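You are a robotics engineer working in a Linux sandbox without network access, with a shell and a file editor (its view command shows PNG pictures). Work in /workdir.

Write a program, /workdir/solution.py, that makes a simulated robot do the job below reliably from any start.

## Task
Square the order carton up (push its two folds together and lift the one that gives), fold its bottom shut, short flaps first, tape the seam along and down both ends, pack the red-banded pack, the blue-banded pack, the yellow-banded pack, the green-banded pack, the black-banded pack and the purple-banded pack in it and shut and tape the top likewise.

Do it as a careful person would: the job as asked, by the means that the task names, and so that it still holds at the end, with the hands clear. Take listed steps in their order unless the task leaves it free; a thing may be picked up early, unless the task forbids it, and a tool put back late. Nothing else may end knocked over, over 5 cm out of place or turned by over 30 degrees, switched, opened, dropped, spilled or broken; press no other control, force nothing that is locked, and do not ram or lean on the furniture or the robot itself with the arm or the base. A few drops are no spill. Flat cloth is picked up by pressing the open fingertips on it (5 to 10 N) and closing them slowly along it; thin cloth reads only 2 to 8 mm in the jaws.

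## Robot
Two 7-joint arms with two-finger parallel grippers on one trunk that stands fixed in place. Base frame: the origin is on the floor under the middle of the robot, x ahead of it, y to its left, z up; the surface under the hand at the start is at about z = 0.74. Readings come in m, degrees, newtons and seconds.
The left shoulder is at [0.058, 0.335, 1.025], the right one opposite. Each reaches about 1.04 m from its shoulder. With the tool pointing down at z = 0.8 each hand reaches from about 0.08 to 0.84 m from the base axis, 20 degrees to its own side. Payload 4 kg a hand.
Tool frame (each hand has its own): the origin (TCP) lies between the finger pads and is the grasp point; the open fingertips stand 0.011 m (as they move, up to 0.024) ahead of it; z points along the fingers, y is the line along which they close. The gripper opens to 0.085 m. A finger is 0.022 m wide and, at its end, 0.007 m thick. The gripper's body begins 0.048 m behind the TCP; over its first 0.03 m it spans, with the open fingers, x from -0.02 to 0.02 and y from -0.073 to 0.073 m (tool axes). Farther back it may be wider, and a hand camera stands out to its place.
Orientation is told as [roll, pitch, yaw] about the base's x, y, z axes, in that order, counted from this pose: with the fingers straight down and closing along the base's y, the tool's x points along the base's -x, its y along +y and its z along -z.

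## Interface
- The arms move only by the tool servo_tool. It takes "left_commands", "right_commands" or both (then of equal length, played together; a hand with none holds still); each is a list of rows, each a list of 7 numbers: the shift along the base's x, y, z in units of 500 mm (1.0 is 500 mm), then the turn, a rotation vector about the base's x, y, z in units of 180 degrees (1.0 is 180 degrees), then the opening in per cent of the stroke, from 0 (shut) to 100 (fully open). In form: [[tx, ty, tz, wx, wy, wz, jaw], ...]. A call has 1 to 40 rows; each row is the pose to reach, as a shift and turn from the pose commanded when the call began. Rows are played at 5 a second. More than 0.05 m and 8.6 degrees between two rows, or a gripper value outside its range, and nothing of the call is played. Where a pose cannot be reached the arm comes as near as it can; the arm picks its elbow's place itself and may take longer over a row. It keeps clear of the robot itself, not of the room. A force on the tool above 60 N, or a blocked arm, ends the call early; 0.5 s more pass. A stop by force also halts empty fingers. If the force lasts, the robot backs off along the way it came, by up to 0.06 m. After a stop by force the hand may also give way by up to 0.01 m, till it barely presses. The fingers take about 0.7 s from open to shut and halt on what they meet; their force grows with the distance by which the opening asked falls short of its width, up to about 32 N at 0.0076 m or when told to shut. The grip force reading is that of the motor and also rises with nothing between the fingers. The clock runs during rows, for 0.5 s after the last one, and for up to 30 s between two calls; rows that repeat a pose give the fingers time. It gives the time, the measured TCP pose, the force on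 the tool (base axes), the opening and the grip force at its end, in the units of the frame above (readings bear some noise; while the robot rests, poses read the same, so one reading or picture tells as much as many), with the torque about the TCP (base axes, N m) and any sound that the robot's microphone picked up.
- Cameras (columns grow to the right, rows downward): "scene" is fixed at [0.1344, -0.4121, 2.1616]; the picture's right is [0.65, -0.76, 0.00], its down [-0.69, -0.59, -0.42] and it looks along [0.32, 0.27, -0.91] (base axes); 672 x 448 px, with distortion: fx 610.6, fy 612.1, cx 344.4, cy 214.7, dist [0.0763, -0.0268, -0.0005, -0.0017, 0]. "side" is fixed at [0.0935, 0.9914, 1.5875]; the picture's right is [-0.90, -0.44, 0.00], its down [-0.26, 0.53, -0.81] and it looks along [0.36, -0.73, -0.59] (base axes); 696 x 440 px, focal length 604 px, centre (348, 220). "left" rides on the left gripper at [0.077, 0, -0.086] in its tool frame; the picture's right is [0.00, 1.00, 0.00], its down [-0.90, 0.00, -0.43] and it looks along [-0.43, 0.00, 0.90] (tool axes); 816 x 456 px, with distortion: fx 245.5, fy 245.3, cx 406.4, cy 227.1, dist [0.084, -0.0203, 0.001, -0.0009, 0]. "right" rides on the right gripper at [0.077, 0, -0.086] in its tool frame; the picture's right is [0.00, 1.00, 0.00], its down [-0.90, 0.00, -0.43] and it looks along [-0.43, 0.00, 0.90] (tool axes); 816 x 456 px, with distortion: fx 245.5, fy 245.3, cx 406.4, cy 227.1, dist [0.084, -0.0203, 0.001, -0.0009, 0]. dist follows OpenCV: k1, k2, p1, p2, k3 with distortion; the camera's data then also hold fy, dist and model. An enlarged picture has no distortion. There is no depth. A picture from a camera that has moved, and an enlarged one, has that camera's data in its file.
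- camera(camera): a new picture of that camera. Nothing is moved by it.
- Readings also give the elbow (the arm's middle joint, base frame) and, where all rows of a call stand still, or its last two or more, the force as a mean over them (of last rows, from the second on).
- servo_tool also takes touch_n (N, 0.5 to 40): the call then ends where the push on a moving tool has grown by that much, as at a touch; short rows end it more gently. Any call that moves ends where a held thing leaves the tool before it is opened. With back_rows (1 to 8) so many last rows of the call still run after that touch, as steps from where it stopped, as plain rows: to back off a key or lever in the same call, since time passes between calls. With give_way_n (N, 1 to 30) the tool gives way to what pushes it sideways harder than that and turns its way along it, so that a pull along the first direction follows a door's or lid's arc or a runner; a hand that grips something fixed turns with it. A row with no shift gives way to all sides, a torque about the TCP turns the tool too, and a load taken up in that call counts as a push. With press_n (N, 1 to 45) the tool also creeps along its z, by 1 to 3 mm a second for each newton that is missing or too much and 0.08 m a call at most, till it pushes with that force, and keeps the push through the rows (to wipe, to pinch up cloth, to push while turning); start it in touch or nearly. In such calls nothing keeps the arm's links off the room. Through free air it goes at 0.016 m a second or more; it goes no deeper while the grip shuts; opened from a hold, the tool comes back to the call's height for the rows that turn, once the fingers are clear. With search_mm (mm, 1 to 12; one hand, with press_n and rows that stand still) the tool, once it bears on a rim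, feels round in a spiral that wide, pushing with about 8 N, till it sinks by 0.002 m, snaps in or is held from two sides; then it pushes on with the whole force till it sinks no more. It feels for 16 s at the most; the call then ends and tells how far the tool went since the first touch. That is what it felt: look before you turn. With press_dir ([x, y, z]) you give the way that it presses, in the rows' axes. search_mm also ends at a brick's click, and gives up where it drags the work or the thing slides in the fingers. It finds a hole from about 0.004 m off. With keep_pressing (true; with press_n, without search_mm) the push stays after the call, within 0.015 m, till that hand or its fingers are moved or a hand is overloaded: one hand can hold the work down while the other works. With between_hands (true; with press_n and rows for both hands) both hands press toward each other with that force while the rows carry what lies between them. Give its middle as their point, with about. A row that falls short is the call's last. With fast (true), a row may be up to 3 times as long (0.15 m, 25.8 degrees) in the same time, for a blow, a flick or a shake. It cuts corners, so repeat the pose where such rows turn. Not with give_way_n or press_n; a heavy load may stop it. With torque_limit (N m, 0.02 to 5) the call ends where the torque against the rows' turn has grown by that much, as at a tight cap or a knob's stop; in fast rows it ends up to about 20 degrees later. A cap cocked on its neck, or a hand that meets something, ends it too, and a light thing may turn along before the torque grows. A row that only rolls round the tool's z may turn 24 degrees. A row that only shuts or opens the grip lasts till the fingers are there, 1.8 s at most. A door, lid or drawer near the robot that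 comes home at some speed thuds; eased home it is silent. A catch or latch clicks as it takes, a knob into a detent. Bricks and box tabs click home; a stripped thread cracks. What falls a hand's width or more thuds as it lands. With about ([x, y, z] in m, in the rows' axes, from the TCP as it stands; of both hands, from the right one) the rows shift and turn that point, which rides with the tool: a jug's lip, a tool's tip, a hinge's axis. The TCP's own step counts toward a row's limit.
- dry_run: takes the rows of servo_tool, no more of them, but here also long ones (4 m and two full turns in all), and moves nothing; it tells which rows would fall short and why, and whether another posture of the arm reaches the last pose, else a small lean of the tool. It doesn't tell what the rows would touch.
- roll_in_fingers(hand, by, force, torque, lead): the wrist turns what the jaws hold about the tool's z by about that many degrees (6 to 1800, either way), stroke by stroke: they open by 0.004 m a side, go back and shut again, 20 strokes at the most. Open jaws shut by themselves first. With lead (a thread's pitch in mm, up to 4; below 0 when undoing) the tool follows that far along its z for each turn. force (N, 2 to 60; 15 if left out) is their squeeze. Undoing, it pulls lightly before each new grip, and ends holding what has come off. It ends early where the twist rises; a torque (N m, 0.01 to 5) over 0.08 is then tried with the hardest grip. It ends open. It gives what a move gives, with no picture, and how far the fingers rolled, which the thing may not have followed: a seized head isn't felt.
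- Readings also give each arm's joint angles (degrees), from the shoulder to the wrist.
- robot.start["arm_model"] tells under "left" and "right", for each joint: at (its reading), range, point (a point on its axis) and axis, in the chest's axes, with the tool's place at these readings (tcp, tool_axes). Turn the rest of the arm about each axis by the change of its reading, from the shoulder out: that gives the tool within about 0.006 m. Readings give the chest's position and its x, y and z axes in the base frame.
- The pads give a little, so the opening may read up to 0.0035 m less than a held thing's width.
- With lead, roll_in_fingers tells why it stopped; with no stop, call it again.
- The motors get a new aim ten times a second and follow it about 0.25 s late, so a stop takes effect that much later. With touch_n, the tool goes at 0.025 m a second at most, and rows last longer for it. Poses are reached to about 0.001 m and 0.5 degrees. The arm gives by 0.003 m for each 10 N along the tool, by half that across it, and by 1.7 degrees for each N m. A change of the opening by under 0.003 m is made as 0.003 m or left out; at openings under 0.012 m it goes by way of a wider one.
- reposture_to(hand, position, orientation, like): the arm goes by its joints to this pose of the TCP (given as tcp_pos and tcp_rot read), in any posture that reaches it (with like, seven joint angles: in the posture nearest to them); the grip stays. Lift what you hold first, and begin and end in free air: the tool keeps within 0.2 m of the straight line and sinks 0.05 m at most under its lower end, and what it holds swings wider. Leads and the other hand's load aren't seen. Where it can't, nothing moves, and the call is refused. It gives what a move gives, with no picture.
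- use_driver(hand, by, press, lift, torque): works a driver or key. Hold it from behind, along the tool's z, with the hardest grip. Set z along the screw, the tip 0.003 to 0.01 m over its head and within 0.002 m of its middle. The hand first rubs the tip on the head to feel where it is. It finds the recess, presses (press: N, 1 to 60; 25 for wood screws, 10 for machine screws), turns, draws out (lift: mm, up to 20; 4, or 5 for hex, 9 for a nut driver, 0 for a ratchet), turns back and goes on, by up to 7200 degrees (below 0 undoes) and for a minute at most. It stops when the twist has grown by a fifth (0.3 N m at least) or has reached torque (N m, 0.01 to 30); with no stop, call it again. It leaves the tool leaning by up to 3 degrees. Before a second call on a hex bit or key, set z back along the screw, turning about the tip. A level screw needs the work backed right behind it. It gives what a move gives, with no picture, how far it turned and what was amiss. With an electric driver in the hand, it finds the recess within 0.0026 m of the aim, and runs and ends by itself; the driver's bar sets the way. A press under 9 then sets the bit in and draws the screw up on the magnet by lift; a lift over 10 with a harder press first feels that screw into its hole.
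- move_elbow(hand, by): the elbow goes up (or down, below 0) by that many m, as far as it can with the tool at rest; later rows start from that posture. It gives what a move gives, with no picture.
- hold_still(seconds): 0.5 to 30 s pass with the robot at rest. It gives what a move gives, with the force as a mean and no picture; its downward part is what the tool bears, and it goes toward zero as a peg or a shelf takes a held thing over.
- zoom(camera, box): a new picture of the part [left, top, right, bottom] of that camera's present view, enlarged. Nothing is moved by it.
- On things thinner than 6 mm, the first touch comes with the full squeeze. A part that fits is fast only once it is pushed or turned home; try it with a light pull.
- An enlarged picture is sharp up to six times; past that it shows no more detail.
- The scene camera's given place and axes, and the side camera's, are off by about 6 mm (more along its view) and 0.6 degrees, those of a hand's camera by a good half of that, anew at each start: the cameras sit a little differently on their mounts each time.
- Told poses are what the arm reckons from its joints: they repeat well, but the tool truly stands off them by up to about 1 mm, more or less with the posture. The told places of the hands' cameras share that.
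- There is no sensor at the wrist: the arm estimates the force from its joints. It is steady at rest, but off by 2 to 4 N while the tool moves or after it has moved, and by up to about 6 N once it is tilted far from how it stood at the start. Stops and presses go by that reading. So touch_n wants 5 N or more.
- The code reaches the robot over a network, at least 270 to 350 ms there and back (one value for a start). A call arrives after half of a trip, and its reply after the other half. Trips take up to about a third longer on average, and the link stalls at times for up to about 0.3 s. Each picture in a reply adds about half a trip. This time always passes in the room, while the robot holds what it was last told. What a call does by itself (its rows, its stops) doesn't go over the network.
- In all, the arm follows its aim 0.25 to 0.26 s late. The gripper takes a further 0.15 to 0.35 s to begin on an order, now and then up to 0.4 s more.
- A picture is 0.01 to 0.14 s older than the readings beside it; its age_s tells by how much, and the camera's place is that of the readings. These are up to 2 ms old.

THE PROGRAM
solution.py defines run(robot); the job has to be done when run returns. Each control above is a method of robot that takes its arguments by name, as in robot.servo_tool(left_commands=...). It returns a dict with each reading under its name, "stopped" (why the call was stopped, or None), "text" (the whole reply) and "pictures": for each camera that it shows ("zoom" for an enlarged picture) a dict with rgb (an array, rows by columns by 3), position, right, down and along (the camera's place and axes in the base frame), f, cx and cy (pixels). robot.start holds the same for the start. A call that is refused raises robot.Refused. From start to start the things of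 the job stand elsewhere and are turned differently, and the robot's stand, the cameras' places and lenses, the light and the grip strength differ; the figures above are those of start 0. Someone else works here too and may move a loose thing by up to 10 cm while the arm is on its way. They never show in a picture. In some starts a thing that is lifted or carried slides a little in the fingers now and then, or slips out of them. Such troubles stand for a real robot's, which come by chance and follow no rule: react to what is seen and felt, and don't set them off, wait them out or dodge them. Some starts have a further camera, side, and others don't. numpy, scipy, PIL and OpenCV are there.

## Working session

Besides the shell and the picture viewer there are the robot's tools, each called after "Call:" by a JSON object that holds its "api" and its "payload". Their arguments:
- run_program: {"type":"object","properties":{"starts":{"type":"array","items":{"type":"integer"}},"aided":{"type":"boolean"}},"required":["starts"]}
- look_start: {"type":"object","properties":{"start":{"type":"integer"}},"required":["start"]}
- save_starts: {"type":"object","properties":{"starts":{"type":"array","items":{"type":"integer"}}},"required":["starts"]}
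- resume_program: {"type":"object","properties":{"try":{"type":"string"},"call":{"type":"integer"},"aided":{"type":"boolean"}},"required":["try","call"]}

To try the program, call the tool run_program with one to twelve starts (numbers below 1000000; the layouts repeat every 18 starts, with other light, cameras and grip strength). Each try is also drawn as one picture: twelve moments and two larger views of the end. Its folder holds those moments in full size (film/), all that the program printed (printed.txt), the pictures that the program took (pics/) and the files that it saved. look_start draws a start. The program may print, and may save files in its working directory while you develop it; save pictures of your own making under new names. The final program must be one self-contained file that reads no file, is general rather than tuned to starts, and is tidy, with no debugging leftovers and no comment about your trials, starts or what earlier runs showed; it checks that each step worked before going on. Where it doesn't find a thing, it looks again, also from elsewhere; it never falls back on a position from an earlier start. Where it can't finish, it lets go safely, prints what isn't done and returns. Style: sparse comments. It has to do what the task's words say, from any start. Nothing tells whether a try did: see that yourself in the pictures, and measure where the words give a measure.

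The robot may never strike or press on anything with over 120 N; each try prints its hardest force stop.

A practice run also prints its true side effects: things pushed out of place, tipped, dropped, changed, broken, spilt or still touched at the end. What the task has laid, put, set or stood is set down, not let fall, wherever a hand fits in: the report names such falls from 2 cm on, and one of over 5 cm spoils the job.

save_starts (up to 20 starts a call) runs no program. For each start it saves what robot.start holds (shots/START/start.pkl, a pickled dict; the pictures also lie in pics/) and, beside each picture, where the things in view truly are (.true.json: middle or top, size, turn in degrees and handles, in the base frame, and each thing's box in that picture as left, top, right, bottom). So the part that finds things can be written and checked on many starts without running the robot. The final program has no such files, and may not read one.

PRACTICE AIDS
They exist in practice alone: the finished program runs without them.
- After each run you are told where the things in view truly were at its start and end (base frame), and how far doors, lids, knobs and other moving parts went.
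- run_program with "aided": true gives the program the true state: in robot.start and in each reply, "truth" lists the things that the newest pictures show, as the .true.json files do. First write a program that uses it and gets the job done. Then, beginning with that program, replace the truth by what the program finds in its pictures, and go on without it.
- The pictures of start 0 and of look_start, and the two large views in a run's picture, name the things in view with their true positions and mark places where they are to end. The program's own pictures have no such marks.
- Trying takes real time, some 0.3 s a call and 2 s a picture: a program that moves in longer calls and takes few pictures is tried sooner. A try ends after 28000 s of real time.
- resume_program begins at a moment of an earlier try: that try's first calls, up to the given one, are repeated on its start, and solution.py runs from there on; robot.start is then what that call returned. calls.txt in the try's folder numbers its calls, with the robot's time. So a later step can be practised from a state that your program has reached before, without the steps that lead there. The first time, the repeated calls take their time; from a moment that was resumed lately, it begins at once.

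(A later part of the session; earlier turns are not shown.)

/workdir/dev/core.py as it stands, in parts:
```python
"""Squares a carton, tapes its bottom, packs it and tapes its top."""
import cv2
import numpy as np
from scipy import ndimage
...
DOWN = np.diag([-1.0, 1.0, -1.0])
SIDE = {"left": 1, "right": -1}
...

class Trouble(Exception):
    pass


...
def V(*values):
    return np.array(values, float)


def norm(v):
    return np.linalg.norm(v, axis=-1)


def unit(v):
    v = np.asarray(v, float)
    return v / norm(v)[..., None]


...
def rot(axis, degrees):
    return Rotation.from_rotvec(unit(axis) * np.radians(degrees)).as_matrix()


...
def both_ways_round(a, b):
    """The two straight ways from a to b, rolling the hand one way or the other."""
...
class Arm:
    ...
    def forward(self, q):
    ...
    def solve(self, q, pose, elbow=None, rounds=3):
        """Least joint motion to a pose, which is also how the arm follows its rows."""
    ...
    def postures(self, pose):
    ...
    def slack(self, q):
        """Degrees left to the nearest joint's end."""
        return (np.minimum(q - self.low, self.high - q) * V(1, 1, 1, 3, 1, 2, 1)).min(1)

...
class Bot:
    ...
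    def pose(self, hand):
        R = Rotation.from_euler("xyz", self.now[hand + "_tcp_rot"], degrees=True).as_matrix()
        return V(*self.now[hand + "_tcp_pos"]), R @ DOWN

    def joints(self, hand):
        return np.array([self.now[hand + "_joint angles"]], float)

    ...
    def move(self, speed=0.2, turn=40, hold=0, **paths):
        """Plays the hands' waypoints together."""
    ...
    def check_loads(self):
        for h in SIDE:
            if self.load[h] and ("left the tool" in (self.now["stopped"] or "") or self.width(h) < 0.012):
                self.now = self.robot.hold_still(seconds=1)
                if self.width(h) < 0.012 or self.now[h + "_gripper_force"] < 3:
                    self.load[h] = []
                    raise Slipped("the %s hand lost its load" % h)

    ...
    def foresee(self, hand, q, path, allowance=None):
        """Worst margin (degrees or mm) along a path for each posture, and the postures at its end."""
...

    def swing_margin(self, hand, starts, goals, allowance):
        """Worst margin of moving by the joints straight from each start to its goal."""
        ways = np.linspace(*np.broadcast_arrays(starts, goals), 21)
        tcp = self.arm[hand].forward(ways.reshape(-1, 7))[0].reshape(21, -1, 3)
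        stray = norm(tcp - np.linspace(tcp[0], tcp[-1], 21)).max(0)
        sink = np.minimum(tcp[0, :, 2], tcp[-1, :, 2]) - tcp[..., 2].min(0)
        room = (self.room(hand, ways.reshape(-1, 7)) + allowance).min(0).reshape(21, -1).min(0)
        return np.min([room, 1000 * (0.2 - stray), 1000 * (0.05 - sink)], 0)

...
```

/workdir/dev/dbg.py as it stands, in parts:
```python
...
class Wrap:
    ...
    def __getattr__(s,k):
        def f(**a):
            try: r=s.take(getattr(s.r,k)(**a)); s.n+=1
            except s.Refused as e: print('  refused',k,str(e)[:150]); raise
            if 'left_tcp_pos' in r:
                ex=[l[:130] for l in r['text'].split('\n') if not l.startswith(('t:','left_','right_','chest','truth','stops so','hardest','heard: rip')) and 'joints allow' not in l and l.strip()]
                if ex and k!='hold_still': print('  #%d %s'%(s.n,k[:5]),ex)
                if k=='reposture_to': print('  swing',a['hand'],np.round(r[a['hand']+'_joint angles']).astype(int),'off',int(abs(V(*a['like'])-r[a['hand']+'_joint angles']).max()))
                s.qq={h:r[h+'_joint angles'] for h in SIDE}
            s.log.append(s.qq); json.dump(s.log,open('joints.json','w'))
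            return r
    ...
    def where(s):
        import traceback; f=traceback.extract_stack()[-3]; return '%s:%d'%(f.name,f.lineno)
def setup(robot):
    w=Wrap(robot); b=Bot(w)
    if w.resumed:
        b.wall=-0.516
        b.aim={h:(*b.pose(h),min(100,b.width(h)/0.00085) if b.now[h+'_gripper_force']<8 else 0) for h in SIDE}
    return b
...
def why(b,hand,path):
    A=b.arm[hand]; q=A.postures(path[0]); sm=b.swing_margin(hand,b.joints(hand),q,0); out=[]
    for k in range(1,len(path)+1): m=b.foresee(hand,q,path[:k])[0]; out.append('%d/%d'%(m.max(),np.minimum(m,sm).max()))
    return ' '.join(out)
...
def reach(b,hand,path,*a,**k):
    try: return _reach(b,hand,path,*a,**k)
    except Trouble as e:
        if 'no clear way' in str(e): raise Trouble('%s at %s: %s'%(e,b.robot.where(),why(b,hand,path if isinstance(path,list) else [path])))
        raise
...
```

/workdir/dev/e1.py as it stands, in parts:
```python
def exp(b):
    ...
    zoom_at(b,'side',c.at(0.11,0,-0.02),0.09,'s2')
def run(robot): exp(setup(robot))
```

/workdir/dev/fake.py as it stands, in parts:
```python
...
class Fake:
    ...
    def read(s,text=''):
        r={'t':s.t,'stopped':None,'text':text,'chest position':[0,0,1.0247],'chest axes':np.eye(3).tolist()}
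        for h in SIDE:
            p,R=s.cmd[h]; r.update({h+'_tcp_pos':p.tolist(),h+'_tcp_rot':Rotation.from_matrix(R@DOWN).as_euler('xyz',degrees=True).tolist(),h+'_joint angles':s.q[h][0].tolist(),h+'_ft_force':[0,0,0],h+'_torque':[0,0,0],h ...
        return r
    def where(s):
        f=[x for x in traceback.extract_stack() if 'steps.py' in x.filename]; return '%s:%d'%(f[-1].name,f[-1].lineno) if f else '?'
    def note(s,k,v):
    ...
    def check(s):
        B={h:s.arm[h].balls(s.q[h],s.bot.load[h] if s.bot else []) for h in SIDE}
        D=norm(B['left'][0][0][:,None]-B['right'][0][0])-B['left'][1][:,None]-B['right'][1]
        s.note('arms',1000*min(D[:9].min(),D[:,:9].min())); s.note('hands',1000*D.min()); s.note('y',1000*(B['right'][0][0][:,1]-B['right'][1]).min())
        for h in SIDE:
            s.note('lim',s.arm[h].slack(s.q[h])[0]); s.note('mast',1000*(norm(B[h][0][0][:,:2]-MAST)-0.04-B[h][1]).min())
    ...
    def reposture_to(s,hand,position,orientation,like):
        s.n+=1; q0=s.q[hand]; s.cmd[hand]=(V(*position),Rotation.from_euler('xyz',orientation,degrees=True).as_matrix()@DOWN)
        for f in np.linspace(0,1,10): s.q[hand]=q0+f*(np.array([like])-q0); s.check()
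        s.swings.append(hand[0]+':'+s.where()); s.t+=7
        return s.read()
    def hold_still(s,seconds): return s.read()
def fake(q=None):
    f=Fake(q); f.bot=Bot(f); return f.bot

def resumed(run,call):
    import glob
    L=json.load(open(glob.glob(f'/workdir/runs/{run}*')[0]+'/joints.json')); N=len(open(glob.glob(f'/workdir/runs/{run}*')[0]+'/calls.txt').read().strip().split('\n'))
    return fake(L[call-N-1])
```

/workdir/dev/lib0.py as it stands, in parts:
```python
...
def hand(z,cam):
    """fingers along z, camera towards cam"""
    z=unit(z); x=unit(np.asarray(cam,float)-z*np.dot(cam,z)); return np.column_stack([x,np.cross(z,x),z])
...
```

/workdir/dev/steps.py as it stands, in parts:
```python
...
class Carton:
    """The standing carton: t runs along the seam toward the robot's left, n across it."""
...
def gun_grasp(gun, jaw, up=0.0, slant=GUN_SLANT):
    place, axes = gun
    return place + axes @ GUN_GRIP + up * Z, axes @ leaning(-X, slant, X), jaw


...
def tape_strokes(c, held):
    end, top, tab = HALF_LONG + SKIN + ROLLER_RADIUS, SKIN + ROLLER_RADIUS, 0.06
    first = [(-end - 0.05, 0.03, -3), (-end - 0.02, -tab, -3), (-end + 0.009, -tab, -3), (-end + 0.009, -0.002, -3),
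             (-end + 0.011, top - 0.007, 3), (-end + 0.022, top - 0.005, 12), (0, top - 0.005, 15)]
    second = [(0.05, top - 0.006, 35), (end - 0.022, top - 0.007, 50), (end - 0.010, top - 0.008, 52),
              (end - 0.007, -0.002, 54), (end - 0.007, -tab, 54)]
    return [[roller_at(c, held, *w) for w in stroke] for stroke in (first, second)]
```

```bash
cd /workdir && python3 - <<'E'
d=open('dev/dbg.py').read()
d=d.replace("if 'no clear way' in str(e): raise Trouble('%s at %s: %s'%(e,b.robot.where(),why(b,hand,path if isinstance(path,list) else [path])))","if str(e).endswith('no clear way'): raise Trouble('%s at %s: %s'%(e,b.robot.where(),why(b,hand,path if isinstance(path,list) else [path]))) from None")
d+='''def run(robot):
    try: exp(setup(robot))
    except Trouble as e:
        import traceback; print('TROUBLE',e,[(f.name,f.lineno) for f in traceback.extract_tb(e.__traceback__)][1:4])
'''
open('dev/dbg.py','w').write(d)
E
sed -i '/^def run(robot): exp/d' dev/e1.py
cat > dev/t2.py <<'E'
exec(open('dev/fake.py').read())
b=fake(); A=b.arm['right']
print(' '*40,' '.join('%4d'%s for s in range(80,-81,-10)))
for psi in (35,45):
 for gx,gy,xy in ((0.5,-0.39,(0.58,-0.03)),(0.5,-0.24,(0.56,0.08)),(0.62,-0.24,(0.62,0.08))):
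  for top in (0.967,0.881):
   for k in (0,1):
    c=Carton(xy,psi,top); gun=(V(gx,gy,0.769),np.eye(3)); p,R,_=gun_grasp(gun,0); held=(R.T@(gun[0]-p),R.T@gun[1]); S1,S2=tape_strokes(c,held)
    up=gun_grasp(gun,0,0.15); path=[gun_grasp(gun,60,0.12),gun_grasp(gun,60),up]+both_ways_round(up,S1[0])[k]+S1+S2
    q=A.postures(path[0]); m=b.foresee('right',q,path)[0].reshape(4,-1)
    if m.max()>0: print('%d %.2f %.2f %-14s %.3f %d      '%(psi,gx,gy,xy,top,k),' '.join('%3d%s'%(c.max(),'nNfF'[c.argmax()]) if c.max()>0 else '   .' for c in m.T))
E
python3 dev/t2.py
```

```text
                                           80   70   60   50   40   30   20   10    0  -10  -20  -30  -40  -50  -60  -70  -80
35 0.50 -0.24 (0.56, 0.08)   0.967 0          .    .    .    .    .   4n   4n    .    .    .    .    .    .    .    .    .    .
35 0.50 -0.24 (0.56, 0.08)   0.967 1          .    .    .    .    .    .    .    .    .   2f    .    .    .    .    .    .    .
35 0.50 -0.24 (0.56, 0.08)   0.881 0          .    .    .    .    .   2n   2n   1n    .    .    .    .    .    .    .    .    .
35 0.50 -0.24 (0.56, 0.08)   0.881 1          .    .    .    .    .    .    .    .   2f    .    .    .    .    .    .    .    .
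35 0.62 -0.24 (0.62, 0.08)   0.967 0          .    .    .    .    .   4n   4n    .    .    .    .    .    .    .    .    .    .
35 0.62 -0.24 (0.62, 0.08)   0.967 1          .    .    .    .    .    .    .    .    .   0f   4f    .    .    .    .    .    .
35 0.62 -0.24 (0.62, 0.08)   0.881 0          .    .    .    .    .   2n   1n    .    .    .    .    .    .    .    .    .    .
35 0.62 -0.24 (0.62, 0.08)   0.881 1          .    .    .    .    .    .    .    .    .   3f    .    .    .    .    .    .    .
45 0.50 -0.24 (0.56, 0.08)   0.967 0          .    .    .    .    .   8n   6n    .    .    .    .    .    .    .    .    .    .
45 0.50 -0.24 (0.56, 0.08)   0.881 0          .    .    .    .    .    .   5n    .    .    .    .    .    .    .    .    .    .
45 0.62 -0.24 (0.62, 0.08)   0.967 0          .    .    .    .    .   9n   8n    .    .    .    .    .    .    .    .    .    .
45 0.62 -0.24 (0.62, 0.08)   0.881 0          .    .    .    .    .   6n   5n    .    .    .    .    .    .    .    .    .    .
```

```bash
cd /workdir && python3 - <<'E'
s=open('dev/core.py').read()
i=s.index("    def swing_margin(")
s=s[:i]+'''    def swung(self, hand, goals, allowance):
        """Plans that go by the joints straight to each of these postures."""
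        here = self.joints(hand)
        ways = np.linspace(here + 0 * goals, goals, 21).reshape(-1, 7)
        tcp = self.arm[hand].forward(ways)[0].reshape(21, -1, 3)
        stray = norm(tcp - np.linspace(tcp[0], tcp[-1], 21)).max(0)
        sink = np.minimum(tcp[0, :, 2], tcp[-1, :, 2]) - tcp[..., 2].min(0)
        room = (self.room(hand, ways) + allowance).min(0).reshape(21, -1).min(0)
        margins = np.min([room, 1000 * (0.19 - stray), 1000 * (0.05 - sink), self.arm[hand].slack(goals)], 0)
        return [Plan(q, m, 2 + 0.01 * norm(q - here[0]), [(self.swing, q)]) for q, m in zip(goals, margins) if m > 0]

    def elbowed(self, hand, plans, pose, allowance):
        """The plans, and each of them followed by raising or lowering the elbow at this pose."""
        arm, more = self.arm[hand], list(plans)
        for step in (8, -8) if plans else ():
            q = np.array([p.q for p in plans])
            margins = np.array([p.margin for p in plans])
            shoulder, elbow, wrist = arm.forward(q)[2][:, 1::2].transpose(1, 0, 2)
            places = [shoulder + Rotation.from_rotvec(unit(wrist - shoulder) * np.radians(step * k)).apply(elbow - shoulder)
                      for k in range(-1, 13)]
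            rises = np.diff(np.array(places)[..., 2], axis=0)
            for k, place in enumerate(places[2:], 1):
                q = arm.solve(arm.solve(q, pose, place)[0], pose, rounds=1)[0]
                steady = np.where(rises[k] * rises[0] > 0, 99, -1)
                margins = np.min([margins, steady, arm.slack(q), (self.room(hand, q) + allowance).min(0)], 0)
                more += [Plan(q[i], margins[i], p.cost + 1 + 0.1 * k, p.acts + [(self.elbow_to, place[i, 2])])
                         for i, p in enumerate(plans) if margins[i] > 0]
        return more

    def followed(self, hand, plans, path, allowance=None, acts=()):
        """The plans that can go on along a path."""
        if not plans:
            return []
        margins, ends = self.foresee(hand, np.array([p.q for p in plans]), path, allowance)
        return [Plan(q, min(m, p.margin), p.cost, p.acts + list(acts)) for p, m, q in zip(plans, margins, ends) if m > 0]

    def plans(self, hand, path, swings):
        """Ways to the path's start that suit the path, the plainest kinds first."""
        arm, here, start, goal = self.arm[hand], self.joints(hand), self.aim[hand], path[0]
        goals = arm.postures(goal)
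        allowance = np.maximum(0, 16 - np.minimum(self.room(hand, here), self.room(hand, goals).max(1, keepdims=True)))

        def across(plans, ways=both_ways_round(start, goal)):
            return [p for way in ways for p in self.followed(hand, plans, [start] + way, allowance, [(self.glide, way)])]

        rest = [Plan(here[0], 99, 0, [])]
        yield self.followed(hand, across(rest, both_ways_round(start, goal)[:1]), path)
        yield self.followed(hand, self.elbowed(hand, across(rest, both_ways_round(start, goal)[:1]), goal, allowance), path)
        yield self.followed(hand, self.elbowed(hand, across(self.elbowed(hand, rest, start, allowance)), goal, allowance), path)
        if swings > 1 and not self.load[hand]:
            yield self.followed(hand, self.swung(hand, goals, allowance), path)
        if swings:
            changed = self.swung(hand, arm.postures(start), allowance)
            yield self.followed(hand, self.elbowed(hand, across(changed), goal, allowance), path)

    def reach(self, hand, path):
        """Goes through free air to the path's first waypoint, in a posture that suits the whole path."""
        path = path if isinstance(path, list) else [path]
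        swings = 2
        for _ in range(4):
            found = []
            for plans in self.plans(hand, path, swings):
                found += plans
                if any(p.margin > 9 for p in found):
                    break
            if not found:
                break
            best = min(found, key=lambda p: p.cost - min(p.margin, 20))
            try:
                for act, what in best.acts:
                    act(hand, what)
            except self.robot.Refused:
                swings -= 1
                continue
            if best.acts[-1][0] != self.glide:
                self.glide(hand, path[0])
            if self.foresee(hand, self.joints(hand), path)[0][0] > min(4, best.margin / 2):
                return
        raise Trouble("the %s arm finds no clear way" % hand)

    def glide(self, hand, way):
        self.move(**{hand: way})

    def elbow_to(self, hand, height):
        self.settle(hand, self.robot.move_elbow(hand=hand, by=float(height - self.now[hand + "_elbow"][2])))

    def swing(self, hand, q):
        p, R = self.arm[hand].forward(q[None])[:2]
        angles = Rotation.from_matrix(R[0] @ DOWN).as_euler("xyz", degrees=True)
        self.settle(hand, self.robot.reposture_to(hand=hand, position=p[0].tolist(),
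                                                  orientation=angles.tolist(), like=q.tolist()))

    def settle(self, hand, reply):
        self.now = reply
        for h in SIDE if reply["stopped"] else [hand]:
            self.aim[h] = (*self.pose(h), self.aim[h][2])
        self.check_loads()
        if reply["stopped"]:
            raise Trouble(reply["stopped"].split(";")[0])
'''
s=s.replace("import cv2\n","from collections import namedtuple\n\nimport cv2\n").replace("\n\nclass Trouble(",'\nPlan = namedtuple("Plan", "q margin cost acts")\n\n\nclass Trouble(')
open('dev/core.py','w').write(s)
d=open('dev/dbg.py').read()
d=d.replace(" sm=b.swing_margin(hand,b.joints(hand),q,0);","").replace("out.append('%d/%d'%(m.max(),np.minimum(m,sm).max()))","out.append('%d'%m.max())")
d=d.replace("                if k=='reposture_to'","                if k=='move_elbow': print('  elbow',a['hand'],round(a['by'],3),np.round(r[a['hand']+'_joint angles']).astype(int))\n                if k=='reposture_to'")
open('dev/dbg.py','w').write(d)
f=open('dev/fake.py').read()
f=f.replace("    def hold_still(","""    def move_elbow(s,hand,by):
        s.n+=1; A=s.arm[hand]; z0=A.forward(s.q[hand])[2][0,3,2]; s.swings.append(hand[0]+'e:'+s.where()); s.t+=3
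        for _ in range(200):
            S,E,W=A.forward(s.q[hand])[2][0,1::2]; c=[S+rot(W-S,a)@(E-S) for a in (1,-1)]; e=max(c,key=lambda e:e[2]*by)
            if abs(E[2]-z0)>=abs(by) or (e[2]-E[2])*by<=0: break
            s.q[hand]=A.solve(s.q[hand],s.cmd[hand],e)[0]
        s.check(); return s.read()
    def hold_still(""").replace("h+'_ft_force'","h+'_elbow':s.arm[h].forward(s.q[h])[2][0,3].tolist(),h+'_ft_force'").replace("if 'steps.py' in x.filename","if 'steps.py' in x.filename or x.name=='exp'")
open('dev/fake.py','w').write(f)
E
time python3 -c "
exec(open('dev/fake.py').read()); exec(open('dev/e1.py').read()); b=resumed('029',108); exp(b); print(b.robot.worst,b.robot.swings)" 2>&1 | tail -1; ./mk2 < dev/e1.py
```

```text
Trouble: the right arm finds no clear way at exp:12: 39 32 32 32 32 32 31 15 10 10 10 10
real	0m3.503s
user	0m3.640s
sys	0m0.060s
```

```bash
cd /workdir && ls dev runs | head -80
```

```text
dev:
an1.py
core.py
dbg.py
e1.py
fake.py
fit.py
geo.py
kin.py
lib0.py
see.py
steps.py
t1.py
t2.py

runs:
002_start0
003_start0
004_start0
005_start0
006_start0
007_start0
008_start0
009_start0
010_start0
011_start0
012_start0
013_start0
014_start0
015_start0
016_start0
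017_start0
018_start0
019_start0
020_start0
021_start0
022_start0
022_start18
022_start36
022_start54
023_start0
024_start0
025_start0
026_start0
027_start0
028_start0
029_start0
030_start0
031_start0
```

```bash
cd /workdir && cat dev/core.py
```

```text
"""Squares a carton, tapes its bottom, packs it and tapes its top."""
from collections import namedtuple

import cv2
import numpy as np
from scipy import ndimage
from scipy.optimize import least_squares
from scipy.spatial.transform import Rotation

X, Y, Z = np.eye(3)
DOWN = np.diag([-1.0, 1.0, -1.0])
SIDE = {"left": 1, "right": -1}
TABLE = 0.74

# Arm: upper arm, forearm, wrist to TCP; the mast stands behind the chest.
UPPER, FORE, HAND = 0.4208, 0.3143, 0.3095
MAST = np.array([-0.06, 0.0])
PAD = 0.011

Plan = namedtuple("Plan", "q margin cost acts")


class Trouble(Exception):
    pass


class Slipped(Trouble):
    pass


def V(*values):
    return np.array(values, float)


def norm(v):
    return np.linalg.norm(v, axis=-1)


def unit(v):
    v = np.asarray(v, float)
    return v / norm(v)[..., None]


def sincos(degrees):
    return np.sin(np.radians(degrees)), np.cos(np.radians(degrees))


def rot(axis, degrees):
    return Rotation.from_rotvec(unit(axis) * np.radians(degrees)).as_matrix()


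def rotvec(R):
    return Rotation.from_matrix(R).as_rotvec()


def heading(v):
    return np.degrees(np.arctan2(v[1], v[0]))


def wrap(degrees, period=360):
    return (degrees + period / 2) % period - period / 2


def pointing(fingers, camera):
    """Tool axes with the fingers along one direction and the camera toward another."""
    z = unit(fingers)
    x = unit(camera - z * (camera @ z))
    return np.column_stack([x, np.cross(z, x), z])


def leaning(toward, degrees, camera=None):
    s, c = sincos(degrees)
    return pointing(-toward * s - Z * c, toward if camera is None else camera)


def tip_length(jaw):
    return 0.0245 - 0.05715 * (1 - np.sqrt(1 - ((jaw * 0.000425 - 0.005) / 0.05715) ** 2))


def tips_at(point, R, jaw, x=0.0, y=0.0):
    """Waypoint that puts the place (x, y) of the fingertips' end on a point."""
    return point - R @ V(x, y, tip_length(jaw)), R, jaw


def shifted(waypoint, by):
    return (waypoint[0] + by, *waypoint[1:])


def steps_between(a, b, step, turn):
    angle = np.degrees(norm(rotvec(b[1] @ a[1].T)))
    return max(1, int(np.ceil(max(norm(b[0] - a[0]) / step, angle / turn) - 1e-6)))


def between(a, b, count):
    turn = rotvec(b[1] @ a[1].T)
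    return [(a[0] + f * (b[0] - a[0]), Rotation.from_rotvec(f * turn).as_matrix() @ a[1], *b[2:])
            for f in np.arange(1, count + 1) / count]


def filled(path):
    poses = [path[0]]
    for a, b in zip(path, path[1:]):
        poses += between(a, b, steps_between(a, b, 0.025, 5))
    return poses


def both_ways_round(a, b):
    """The two straight ways from a to b, rolling the hand one way or the other."""
    axis = np.cross(a[1][:, 2], b[1][:, 2]) + 1e-9 * X
    tilt = np.degrees(np.arctan2(norm(axis), a[1][:, 2] @ b[1][:, 2]))
    roll = np.degrees(rotvec((rot(axis, tilt) @ a[1]).T @ b[1])[2])
    return [[(a[0] + f * (b[0] - a[0]), rot(axis, f * tilt) @ a[1] @ rot(Z, f * r), b[2])
             for f in np.arange(1, 9) / 8] for r in (roll, roll - np.copysign(360, roll))]


class Arm:
    """Kinematics of one arm, for many postures at a time."""

    def __init__(self, model, chest, axes):
        self.zero = V(*model["at"])
        self.low, self.high = np.array(model["range"]).T
        self.points = np.array(model["point"]) @ axes + chest
        self.axes = unit(np.array(model["axis"]) @ axes)
        self.tcp = V(*model["tcp"]) @ axes + chest
        self.tool = (np.array(model["tool_axes"]) @ axes).T

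    def forward(self, q):
        R, t = np.tile(np.eye(3), (len(q), 1, 1)), np.zeros((len(q), 3))
        points, axes = [], []
        for point, axis, angle in zip(self.points, self.axes, (q - self.zero).T):
            points.append(R @ point + t)
            axes.append(R @ axis)
            s, c = sincos(angle[:, None, None])
            K = np.cross(np.eye(3), axis)
            R = R @ (np.eye(3) + s * K + (1 - c) * (K @ K))
            t = points[-1] - R @ point
        return R @ self.tcp + t, R @ self.tool, np.stack(points, 1), np.stack(axes, 1)

    def solve(self, q, pose, elbow=None, rounds=3):
        """Least joint motion to a pose, which is also how the arm follows its rows."""
        for _ in range(rounds):
            p, R, points, axes = self.forward(q)
            J = [np.cross(axes, p[:, None] - points), 0.3 * axes]
            e = [pose[0] - p, 0.3 * rotvec(pose[1] @ R.transpose(0, 2, 1))]
            if elbow is not None:
                J.append(0.1 * np.cross(axes, points[:, 3:4] - points) * (np.arange(7) < 3)[:, None])
                e.append(0.1 * (elbow - points[:, 3]))
            J, e = np.concatenate(J, 2), np.concatenate(e, 1)
            dq = np.linalg.solve(J @ J.transpose(0, 2, 1) + 2e-5 * np.eye(7), J @ e[..., None])[..., 0]
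            q = q + np.degrees(dq * np.minimum(1, 0.3 / (abs(dq).max(1, keepdims=True) + 1e-9)))
        return q, norm(e[:, :6])

    def postures(self, pose):
        shoulder = self.points[1]
        line = pose[0] - HAND * pose[1][:, 2] - shoulder
        along = (UPPER ** 2 - FORE ** 2 + line @ line) / (2 * norm(line))
        u = unit(line)
        up = unit(Z - u * u[2])
        s, c = sincos(np.arange(-80, 81, 10)[:, None])
        elbows = shoulder + along * u + np.sqrt(max(UPPER ** 2 - along ** 2, 1e-6)) * (c * up + s * np.cross(up, u))
        q = self.solve(np.tile(self.zero, (len(s), 1)), pose, elbows, 40)[0]
        q = np.vstack([q, q * V(1, -1, 1, 1, 1, 1, 1) + V(180, 0, 180, 0, 0, 0, 0)])
        q = np.vstack([q, q * V(1, 1, 1, 1, 1, -1, 1) + V(0, 0, 0, 0, 180, 0, 180)])
        return wrap(self.solve(q, pose, rounds=4)[0])

    def slack(self, q):
        """Degrees left to the nearest joint's end."""
        return (np.minimum(q - self.low, self.high - q) * V(1, 1, 1, 3, 1, 2, 1)).min(1)

    def balls(self, q, load):
        """Middles and radii of balls that cover the arm, the hand and its load."""
        p, R, points, _ = self.forward(q)
        links = [points[:, i] + f * (points[:, i + 2] - points[:, i]) for i in (1, 3) for f in (0.25, 0.5, 0.75, 1)]
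        tool = np.array([(0, 0, -0.23, 0.05), (0.02, 0, -0.16, 0.07), (0.077, 0, -0.086, 0.025),
                         (0, 0, -0.08, 0.07), (0, 0.035, 0, 0.025), (0, -0.035, 0, 0.025), *load])
        middles = np.concatenate([np.stack(links, 1), p[:, None] + tool[:, :3] @ R.transpose(0, 2, 1)], 1)
        return middles, np.r_[np.full(len(links), 0.05), tool[:, 3]]


class Bot:
    """Moves the hands through waypoints (position, axes, opening) given in the base frame."""

    def __init__(self, robot):
        self.robot = robot
        self.now = start = robot.start
        chest, axes = V(*start["chest position"]), np.array(start["chest axes"])
        self.arm = {h: Arm(start["arm_model"][h], chest, axes) for h in SIDE}
        self.aim = {h: (*self.pose(h), 100.0) for h in SIDE}
        self.load = {h: [] for h in SIDE}
        self.wall = start["right_elbow"][1] - 0.07
        self.things = []
        self.heard = ""

    def pose(self, hand):
        R = Rotation.from_euler("xyz", self.now[hand + "_tcp_rot"], degrees=True).as_matrix()
        return V(*self.now[hand + "_tcp_pos"]), R @ DOWN

    def joints(self, hand):
        return np.array([self.now[hand + "_joint angles"]], float)

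    def force(self, hand):
        return V(*self.now[hand + "_ft_force"])

    def width(self, hand):
        return self.now[hand + "_gripper_width"]

    def move(self, speed=0.2, turn=40, hold=0, **paths):
        """Plays the hands' waypoints together."""
        paths = {h: p if isinstance(p, list) else [p] for h, p in paths.items()}
        last, rows = dict(self.aim), {h: [] for h in SIDE}
        for i in range(max(map(len, paths.values()))):
            goal = {h: paths[h][i] if i < len(paths.get(h, ())) else last[h] for h in SIDE}
            count = max(steps_between(last[h], goal[h], speed / 5, turn / 5) for h in SIDE)
            for h in SIDE:
                rows[h] += between(last[h], goal[h], count)
            last = goal
        rows = {h: r + r[-1:] * hold for h, r in rows.items()}
        hands, stops = list(paths), 0
        self.heard = ""
        while rows["left"]:
            done = self.play({h: rows[h][:40] for h in hands})
            rows = {h: r[done:] for h, r in rows.items()}
            if self.now["stopped"]:
                stops += 1
                self.check_loads()
                if "left the tool" not in self.now["stopped"] or stops > 6:
                    raise Trouble(self.now["stopped"].split(";")[0])
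                hands = list(SIDE)
                count = max(steps_between(self.aim[h], rows[h][0], speed / 5, turn / 5) for h in SIDE)
                rows = {h: between(self.aim[h], r[0], count) + r[1:] for h, r in rows.items()}
        self.check_loads()

    def play(self, rows):
        """One call; returns how many rows were played."""
        commands = {}
        for h, poses in rows.items():
            p0, R0, _ = self.aim[h]
            commands[h + "_commands"] = [np.r_[(p - p0) / 0.5, rotvec(R @ R0.T) / np.pi, jaw].tolist()
                                         for p, R, jaw in poses]
        self.now = self.robot.servo_tool(**commands)
        text, stopped = self.now["text"], self.now["stopped"]
        self.heard += " ".join(line for line in text.splitlines() if line.startswith("heard"))
        done = len(poses)
        if stopped:
            words = stopped.split()
            done = int(words[3].strip(":,")) - 1 if words[:3] == ["stopped", "in", "row"] else done - 1
        for h, poses in rows.items():
            self.aim[h] = poses[min(done, len(poses) - 1)]
        if stopped or "hand out of reach" in text:
            self.aim = {h: (*self.pose(h), self.aim[h][2]) for h in SIDE}
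        if not stopped and "hand out of reach" in text:
            raise Trouble("a pose is out of reach")
        return done

    def check_loads(self):
        for h in SIDE:
            if self.load[h] and ("left the tool" in (self.now["stopped"] or "") or self.width(h) < 0.012):
                self.now = self.robot.hold_still(seconds=1)
                if self.width(h) < 0.012 or self.now[h + "_gripper_force"] < 3:
                    self.load[h] = []
                    raise Slipped("the %s hand lost its load" % h)

    def shift(self, speed=0.2, hold=0, **by):
        self.move(speed, hold=hold, **{h: shifted(self.aim[h], d) for h, d in by.items()})

    def grip(self, hand, jaw):
        self.move(hold=2, **{hand: (*self.aim[hand][:2], jaw)})

    def room(self, hand, q, travelling=True):
        """Least clearance of the arm in mm; on free ways the things on the table count too."""
        middles, radii = self.arm[hand].balls(q, self.load[hand])
        own_side = 0.1 * SIDE[hand] * middles[:, 3:4, 1] + radii + 0.005
        gaps = [middles[..., 1] - self.wall, np.minimum(norm(middles[..., :2] - MAST) - 0.06, own_side)]
        if travelling:
            other = "left" if hand == "right" else "right"
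            theirs, their_radii = self.arm[other].balls(self.joints(other), self.load[other])
            gaps.append((norm(middles[:, :, None] - theirs[0]) - their_radii).min(2) - 0.01)
            gaps.append(middles[..., 2] - TABLE - 0.06)
            gaps += [thing.distance(middles) for thing in self.things]
        return 1000 * (np.array(gaps) - radii).min(2)

    def foresee(self, hand, q, path, allowance=None):
        """Worst margin (degrees or mm) along a path for each posture, and the postures at its end."""
        arm, margins = self.arm[hand], []
        for pose in filled(path):
            after, miss = arm.solve(q, pose)
            room = self.room(hand, after, False) if allowance is None else self.room(hand, after) + allowance
            margins += [arm.slack(after), 40 - abs(after - q).max(1), 50 - 2e4 * miss, room.min(0)]
            q = after
        return np.min(margins, 0), q

    def swung(self, hand, goals, allowance):
        """Plans that go by the joints straight to each of these postures."""
        here = self.joints(hand)
        ways = np.linspace(here + 0 * goals, goals, 21).reshape(-1, 7)
        tcp = self.arm[hand].forward(ways)[0].reshape(21, -1, 3)
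        stray = norm(tcp - np.linspace(tcp[0], tcp[-1], 21)).max(0)
        sink = np.minimum(tcp[0, :, 2], tcp[-1, :, 2]) - tcp[..., 2].min(0)
        room = (self.room(hand, ways) + allowance).min(0).reshape(21, -1).min(0)
        margins = np.min([room, 1000 * (0.19 - stray), 1000 * (0.05 - sink), self.arm[hand].slack(goals)], 0)
        return [Plan(q, m, 2 + 0.01 * norm(q - here[0]), [(self.swing, q)]) for q, m in zip(goals, margins) if m > 0]

    def elbowed(self, hand, plans, pose, allowance):
        """The plans, and each of them followed by raising or lowering the elbow at this pose."""
        arm, more = self.arm[hand], list(plans)
        for step in (8, -8) if plans else ():
            q = np.array([p.q for p in plans])
            margins = np.array([p.margin for p in plans])
            shoulder, elbow, wrist = arm.forward(q)[2][:, 1::2].transpose(1, 0, 2)
            places = [shoulder + Rotation.from_rotvec(unit(wrist - shoulder) * np.radians(step * k)).apply(elbow - shoulder)
                      for k in range(-1, 13)]
            rises = np.diff(np.array(places)[..., 2], axis=0)
            for k, place in enumerate(places[2:], 1):
                q = arm.solve(arm.solve(q, pose, place)[0], pose, rounds=1)[0]
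                steady = np.where(rises[k] * rises[0] > 0, 99, -1)
                margins = np.min([margins, steady, arm.slack(q), (self.room(hand, q) + allowance).min(0)], 0)
                more += [Plan(q[i], margins[i], p.cost + 1 + 0.1 * k, p.acts + [(self.elbow_to, place[i, 2])])
                         for i, p in enumerate(plans) if margins[i] > 0]
        return more

    def followed(self, hand, plans, path, allowance=None, acts=()):
        """The plans that can go on along a path."""
        if not plans:
            return []
        margins, ends = self.foresee(hand, np.array([p.q for p in plans]), path, allowance)
        return [Plan(q, min(m, p.margin), p.cost, p.acts + list(acts)) for p, m, q in zip(plans, margins, ends) if m > 0]

    def plans(self, hand, path, swings):
        """Ways to the path's start that suit the path, the plainest kinds first."""
        arm, here, start, goal = self.arm[hand], self.joints(hand), self.aim[hand], path[0]
        goals = arm.postures(goal)
        allowance = np.maximum(0, 16 - np.minimum(self.room(hand, here), self.room(hand, goals).max(1, keepdims=True)))

        def across(plans, ways=both_ways_round(start, goal)):
            return [p for way in ways for p in self.followed(hand, plans, [start] + way, allowance, [(self.glide, way)])]

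        rest = [Plan(here[0], 99, 0, [])]
        yield self.followed(hand, across(rest, both_ways_round(start, goal)[:1]), path)
        yield self.followed(hand, self.elbowed(hand, across(rest, both_ways_round(start, goal)[:1]), goal, allowance), path)
        yield self.followed(hand, self.elbowed(hand, across(self.elbowed(hand, rest, start, allowance)), goal, allowance), path)
        if swings > 1 and not self.load[hand]:
            yield self.followed(hand, self.swung(hand, goals, allowance), path)
        if swings:
            changed = self.swung(hand, arm.postures(start), allowance)
            yield self.followed(hand, self.elbowed(hand, across(changed), goal, allowance), path)

    def reach(self, hand, path):
        """Goes through free air to the path's first waypoint, in a posture that suits the whole path."""
        path = path if isinstance(path, list) else [path]
        swings = 2
        for _ in range(4):
            found = []
            for plans in self.plans(hand, path, swings):
                found += plans
                if any(p.margin > 9 for p in found):
                    break
            if not found:
                break
            best = min(found, key=lambda p: p.cost - min(p.margin, 20))
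            try:
                for act, what in best.acts:
                    act(hand, what)
            except self.robot.Refused:
                swings -= 1
                continue
            if best.acts[-1][0] != self.glide:
                self.glide(hand, path[0])
            if self.foresee(hand, self.joints(hand), path)[0][0] > min(4, best.margin / 2):
                return
        raise Trouble("the %s arm finds no clear way" % hand)

    def glide(self, hand, way):
        self.move(**{hand: way})

    def elbow_to(self, hand, height):
        self.settle(hand, self.robot.move_elbow(hand=hand, by=float(height - self.now[hand + "_elbow"][2])))

    def swing(self, hand, q):
        p, R = self.arm[hand].forward(q[None])[:2]
        angles = Rotation.from_matrix(R[0] @ DOWN).as_euler("xyz", degrees=True)
        self.settle(hand, self.robot.reposture_to(hand=hand, position=p[0].tolist(),
                                                  orientation=angles.tolist(), like=q.tolist()))

    def settle(self, hand, reply):
        self.now = reply
        for h in SIDE if reply["stopped"] else [hand]:
            self.aim[h] = (*self.pose(h), self.aim[h][2])
        self.check_loads()
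        if reply["stopped"]:
            raise Trouble(reply["stopped"].split(";")[0])
```

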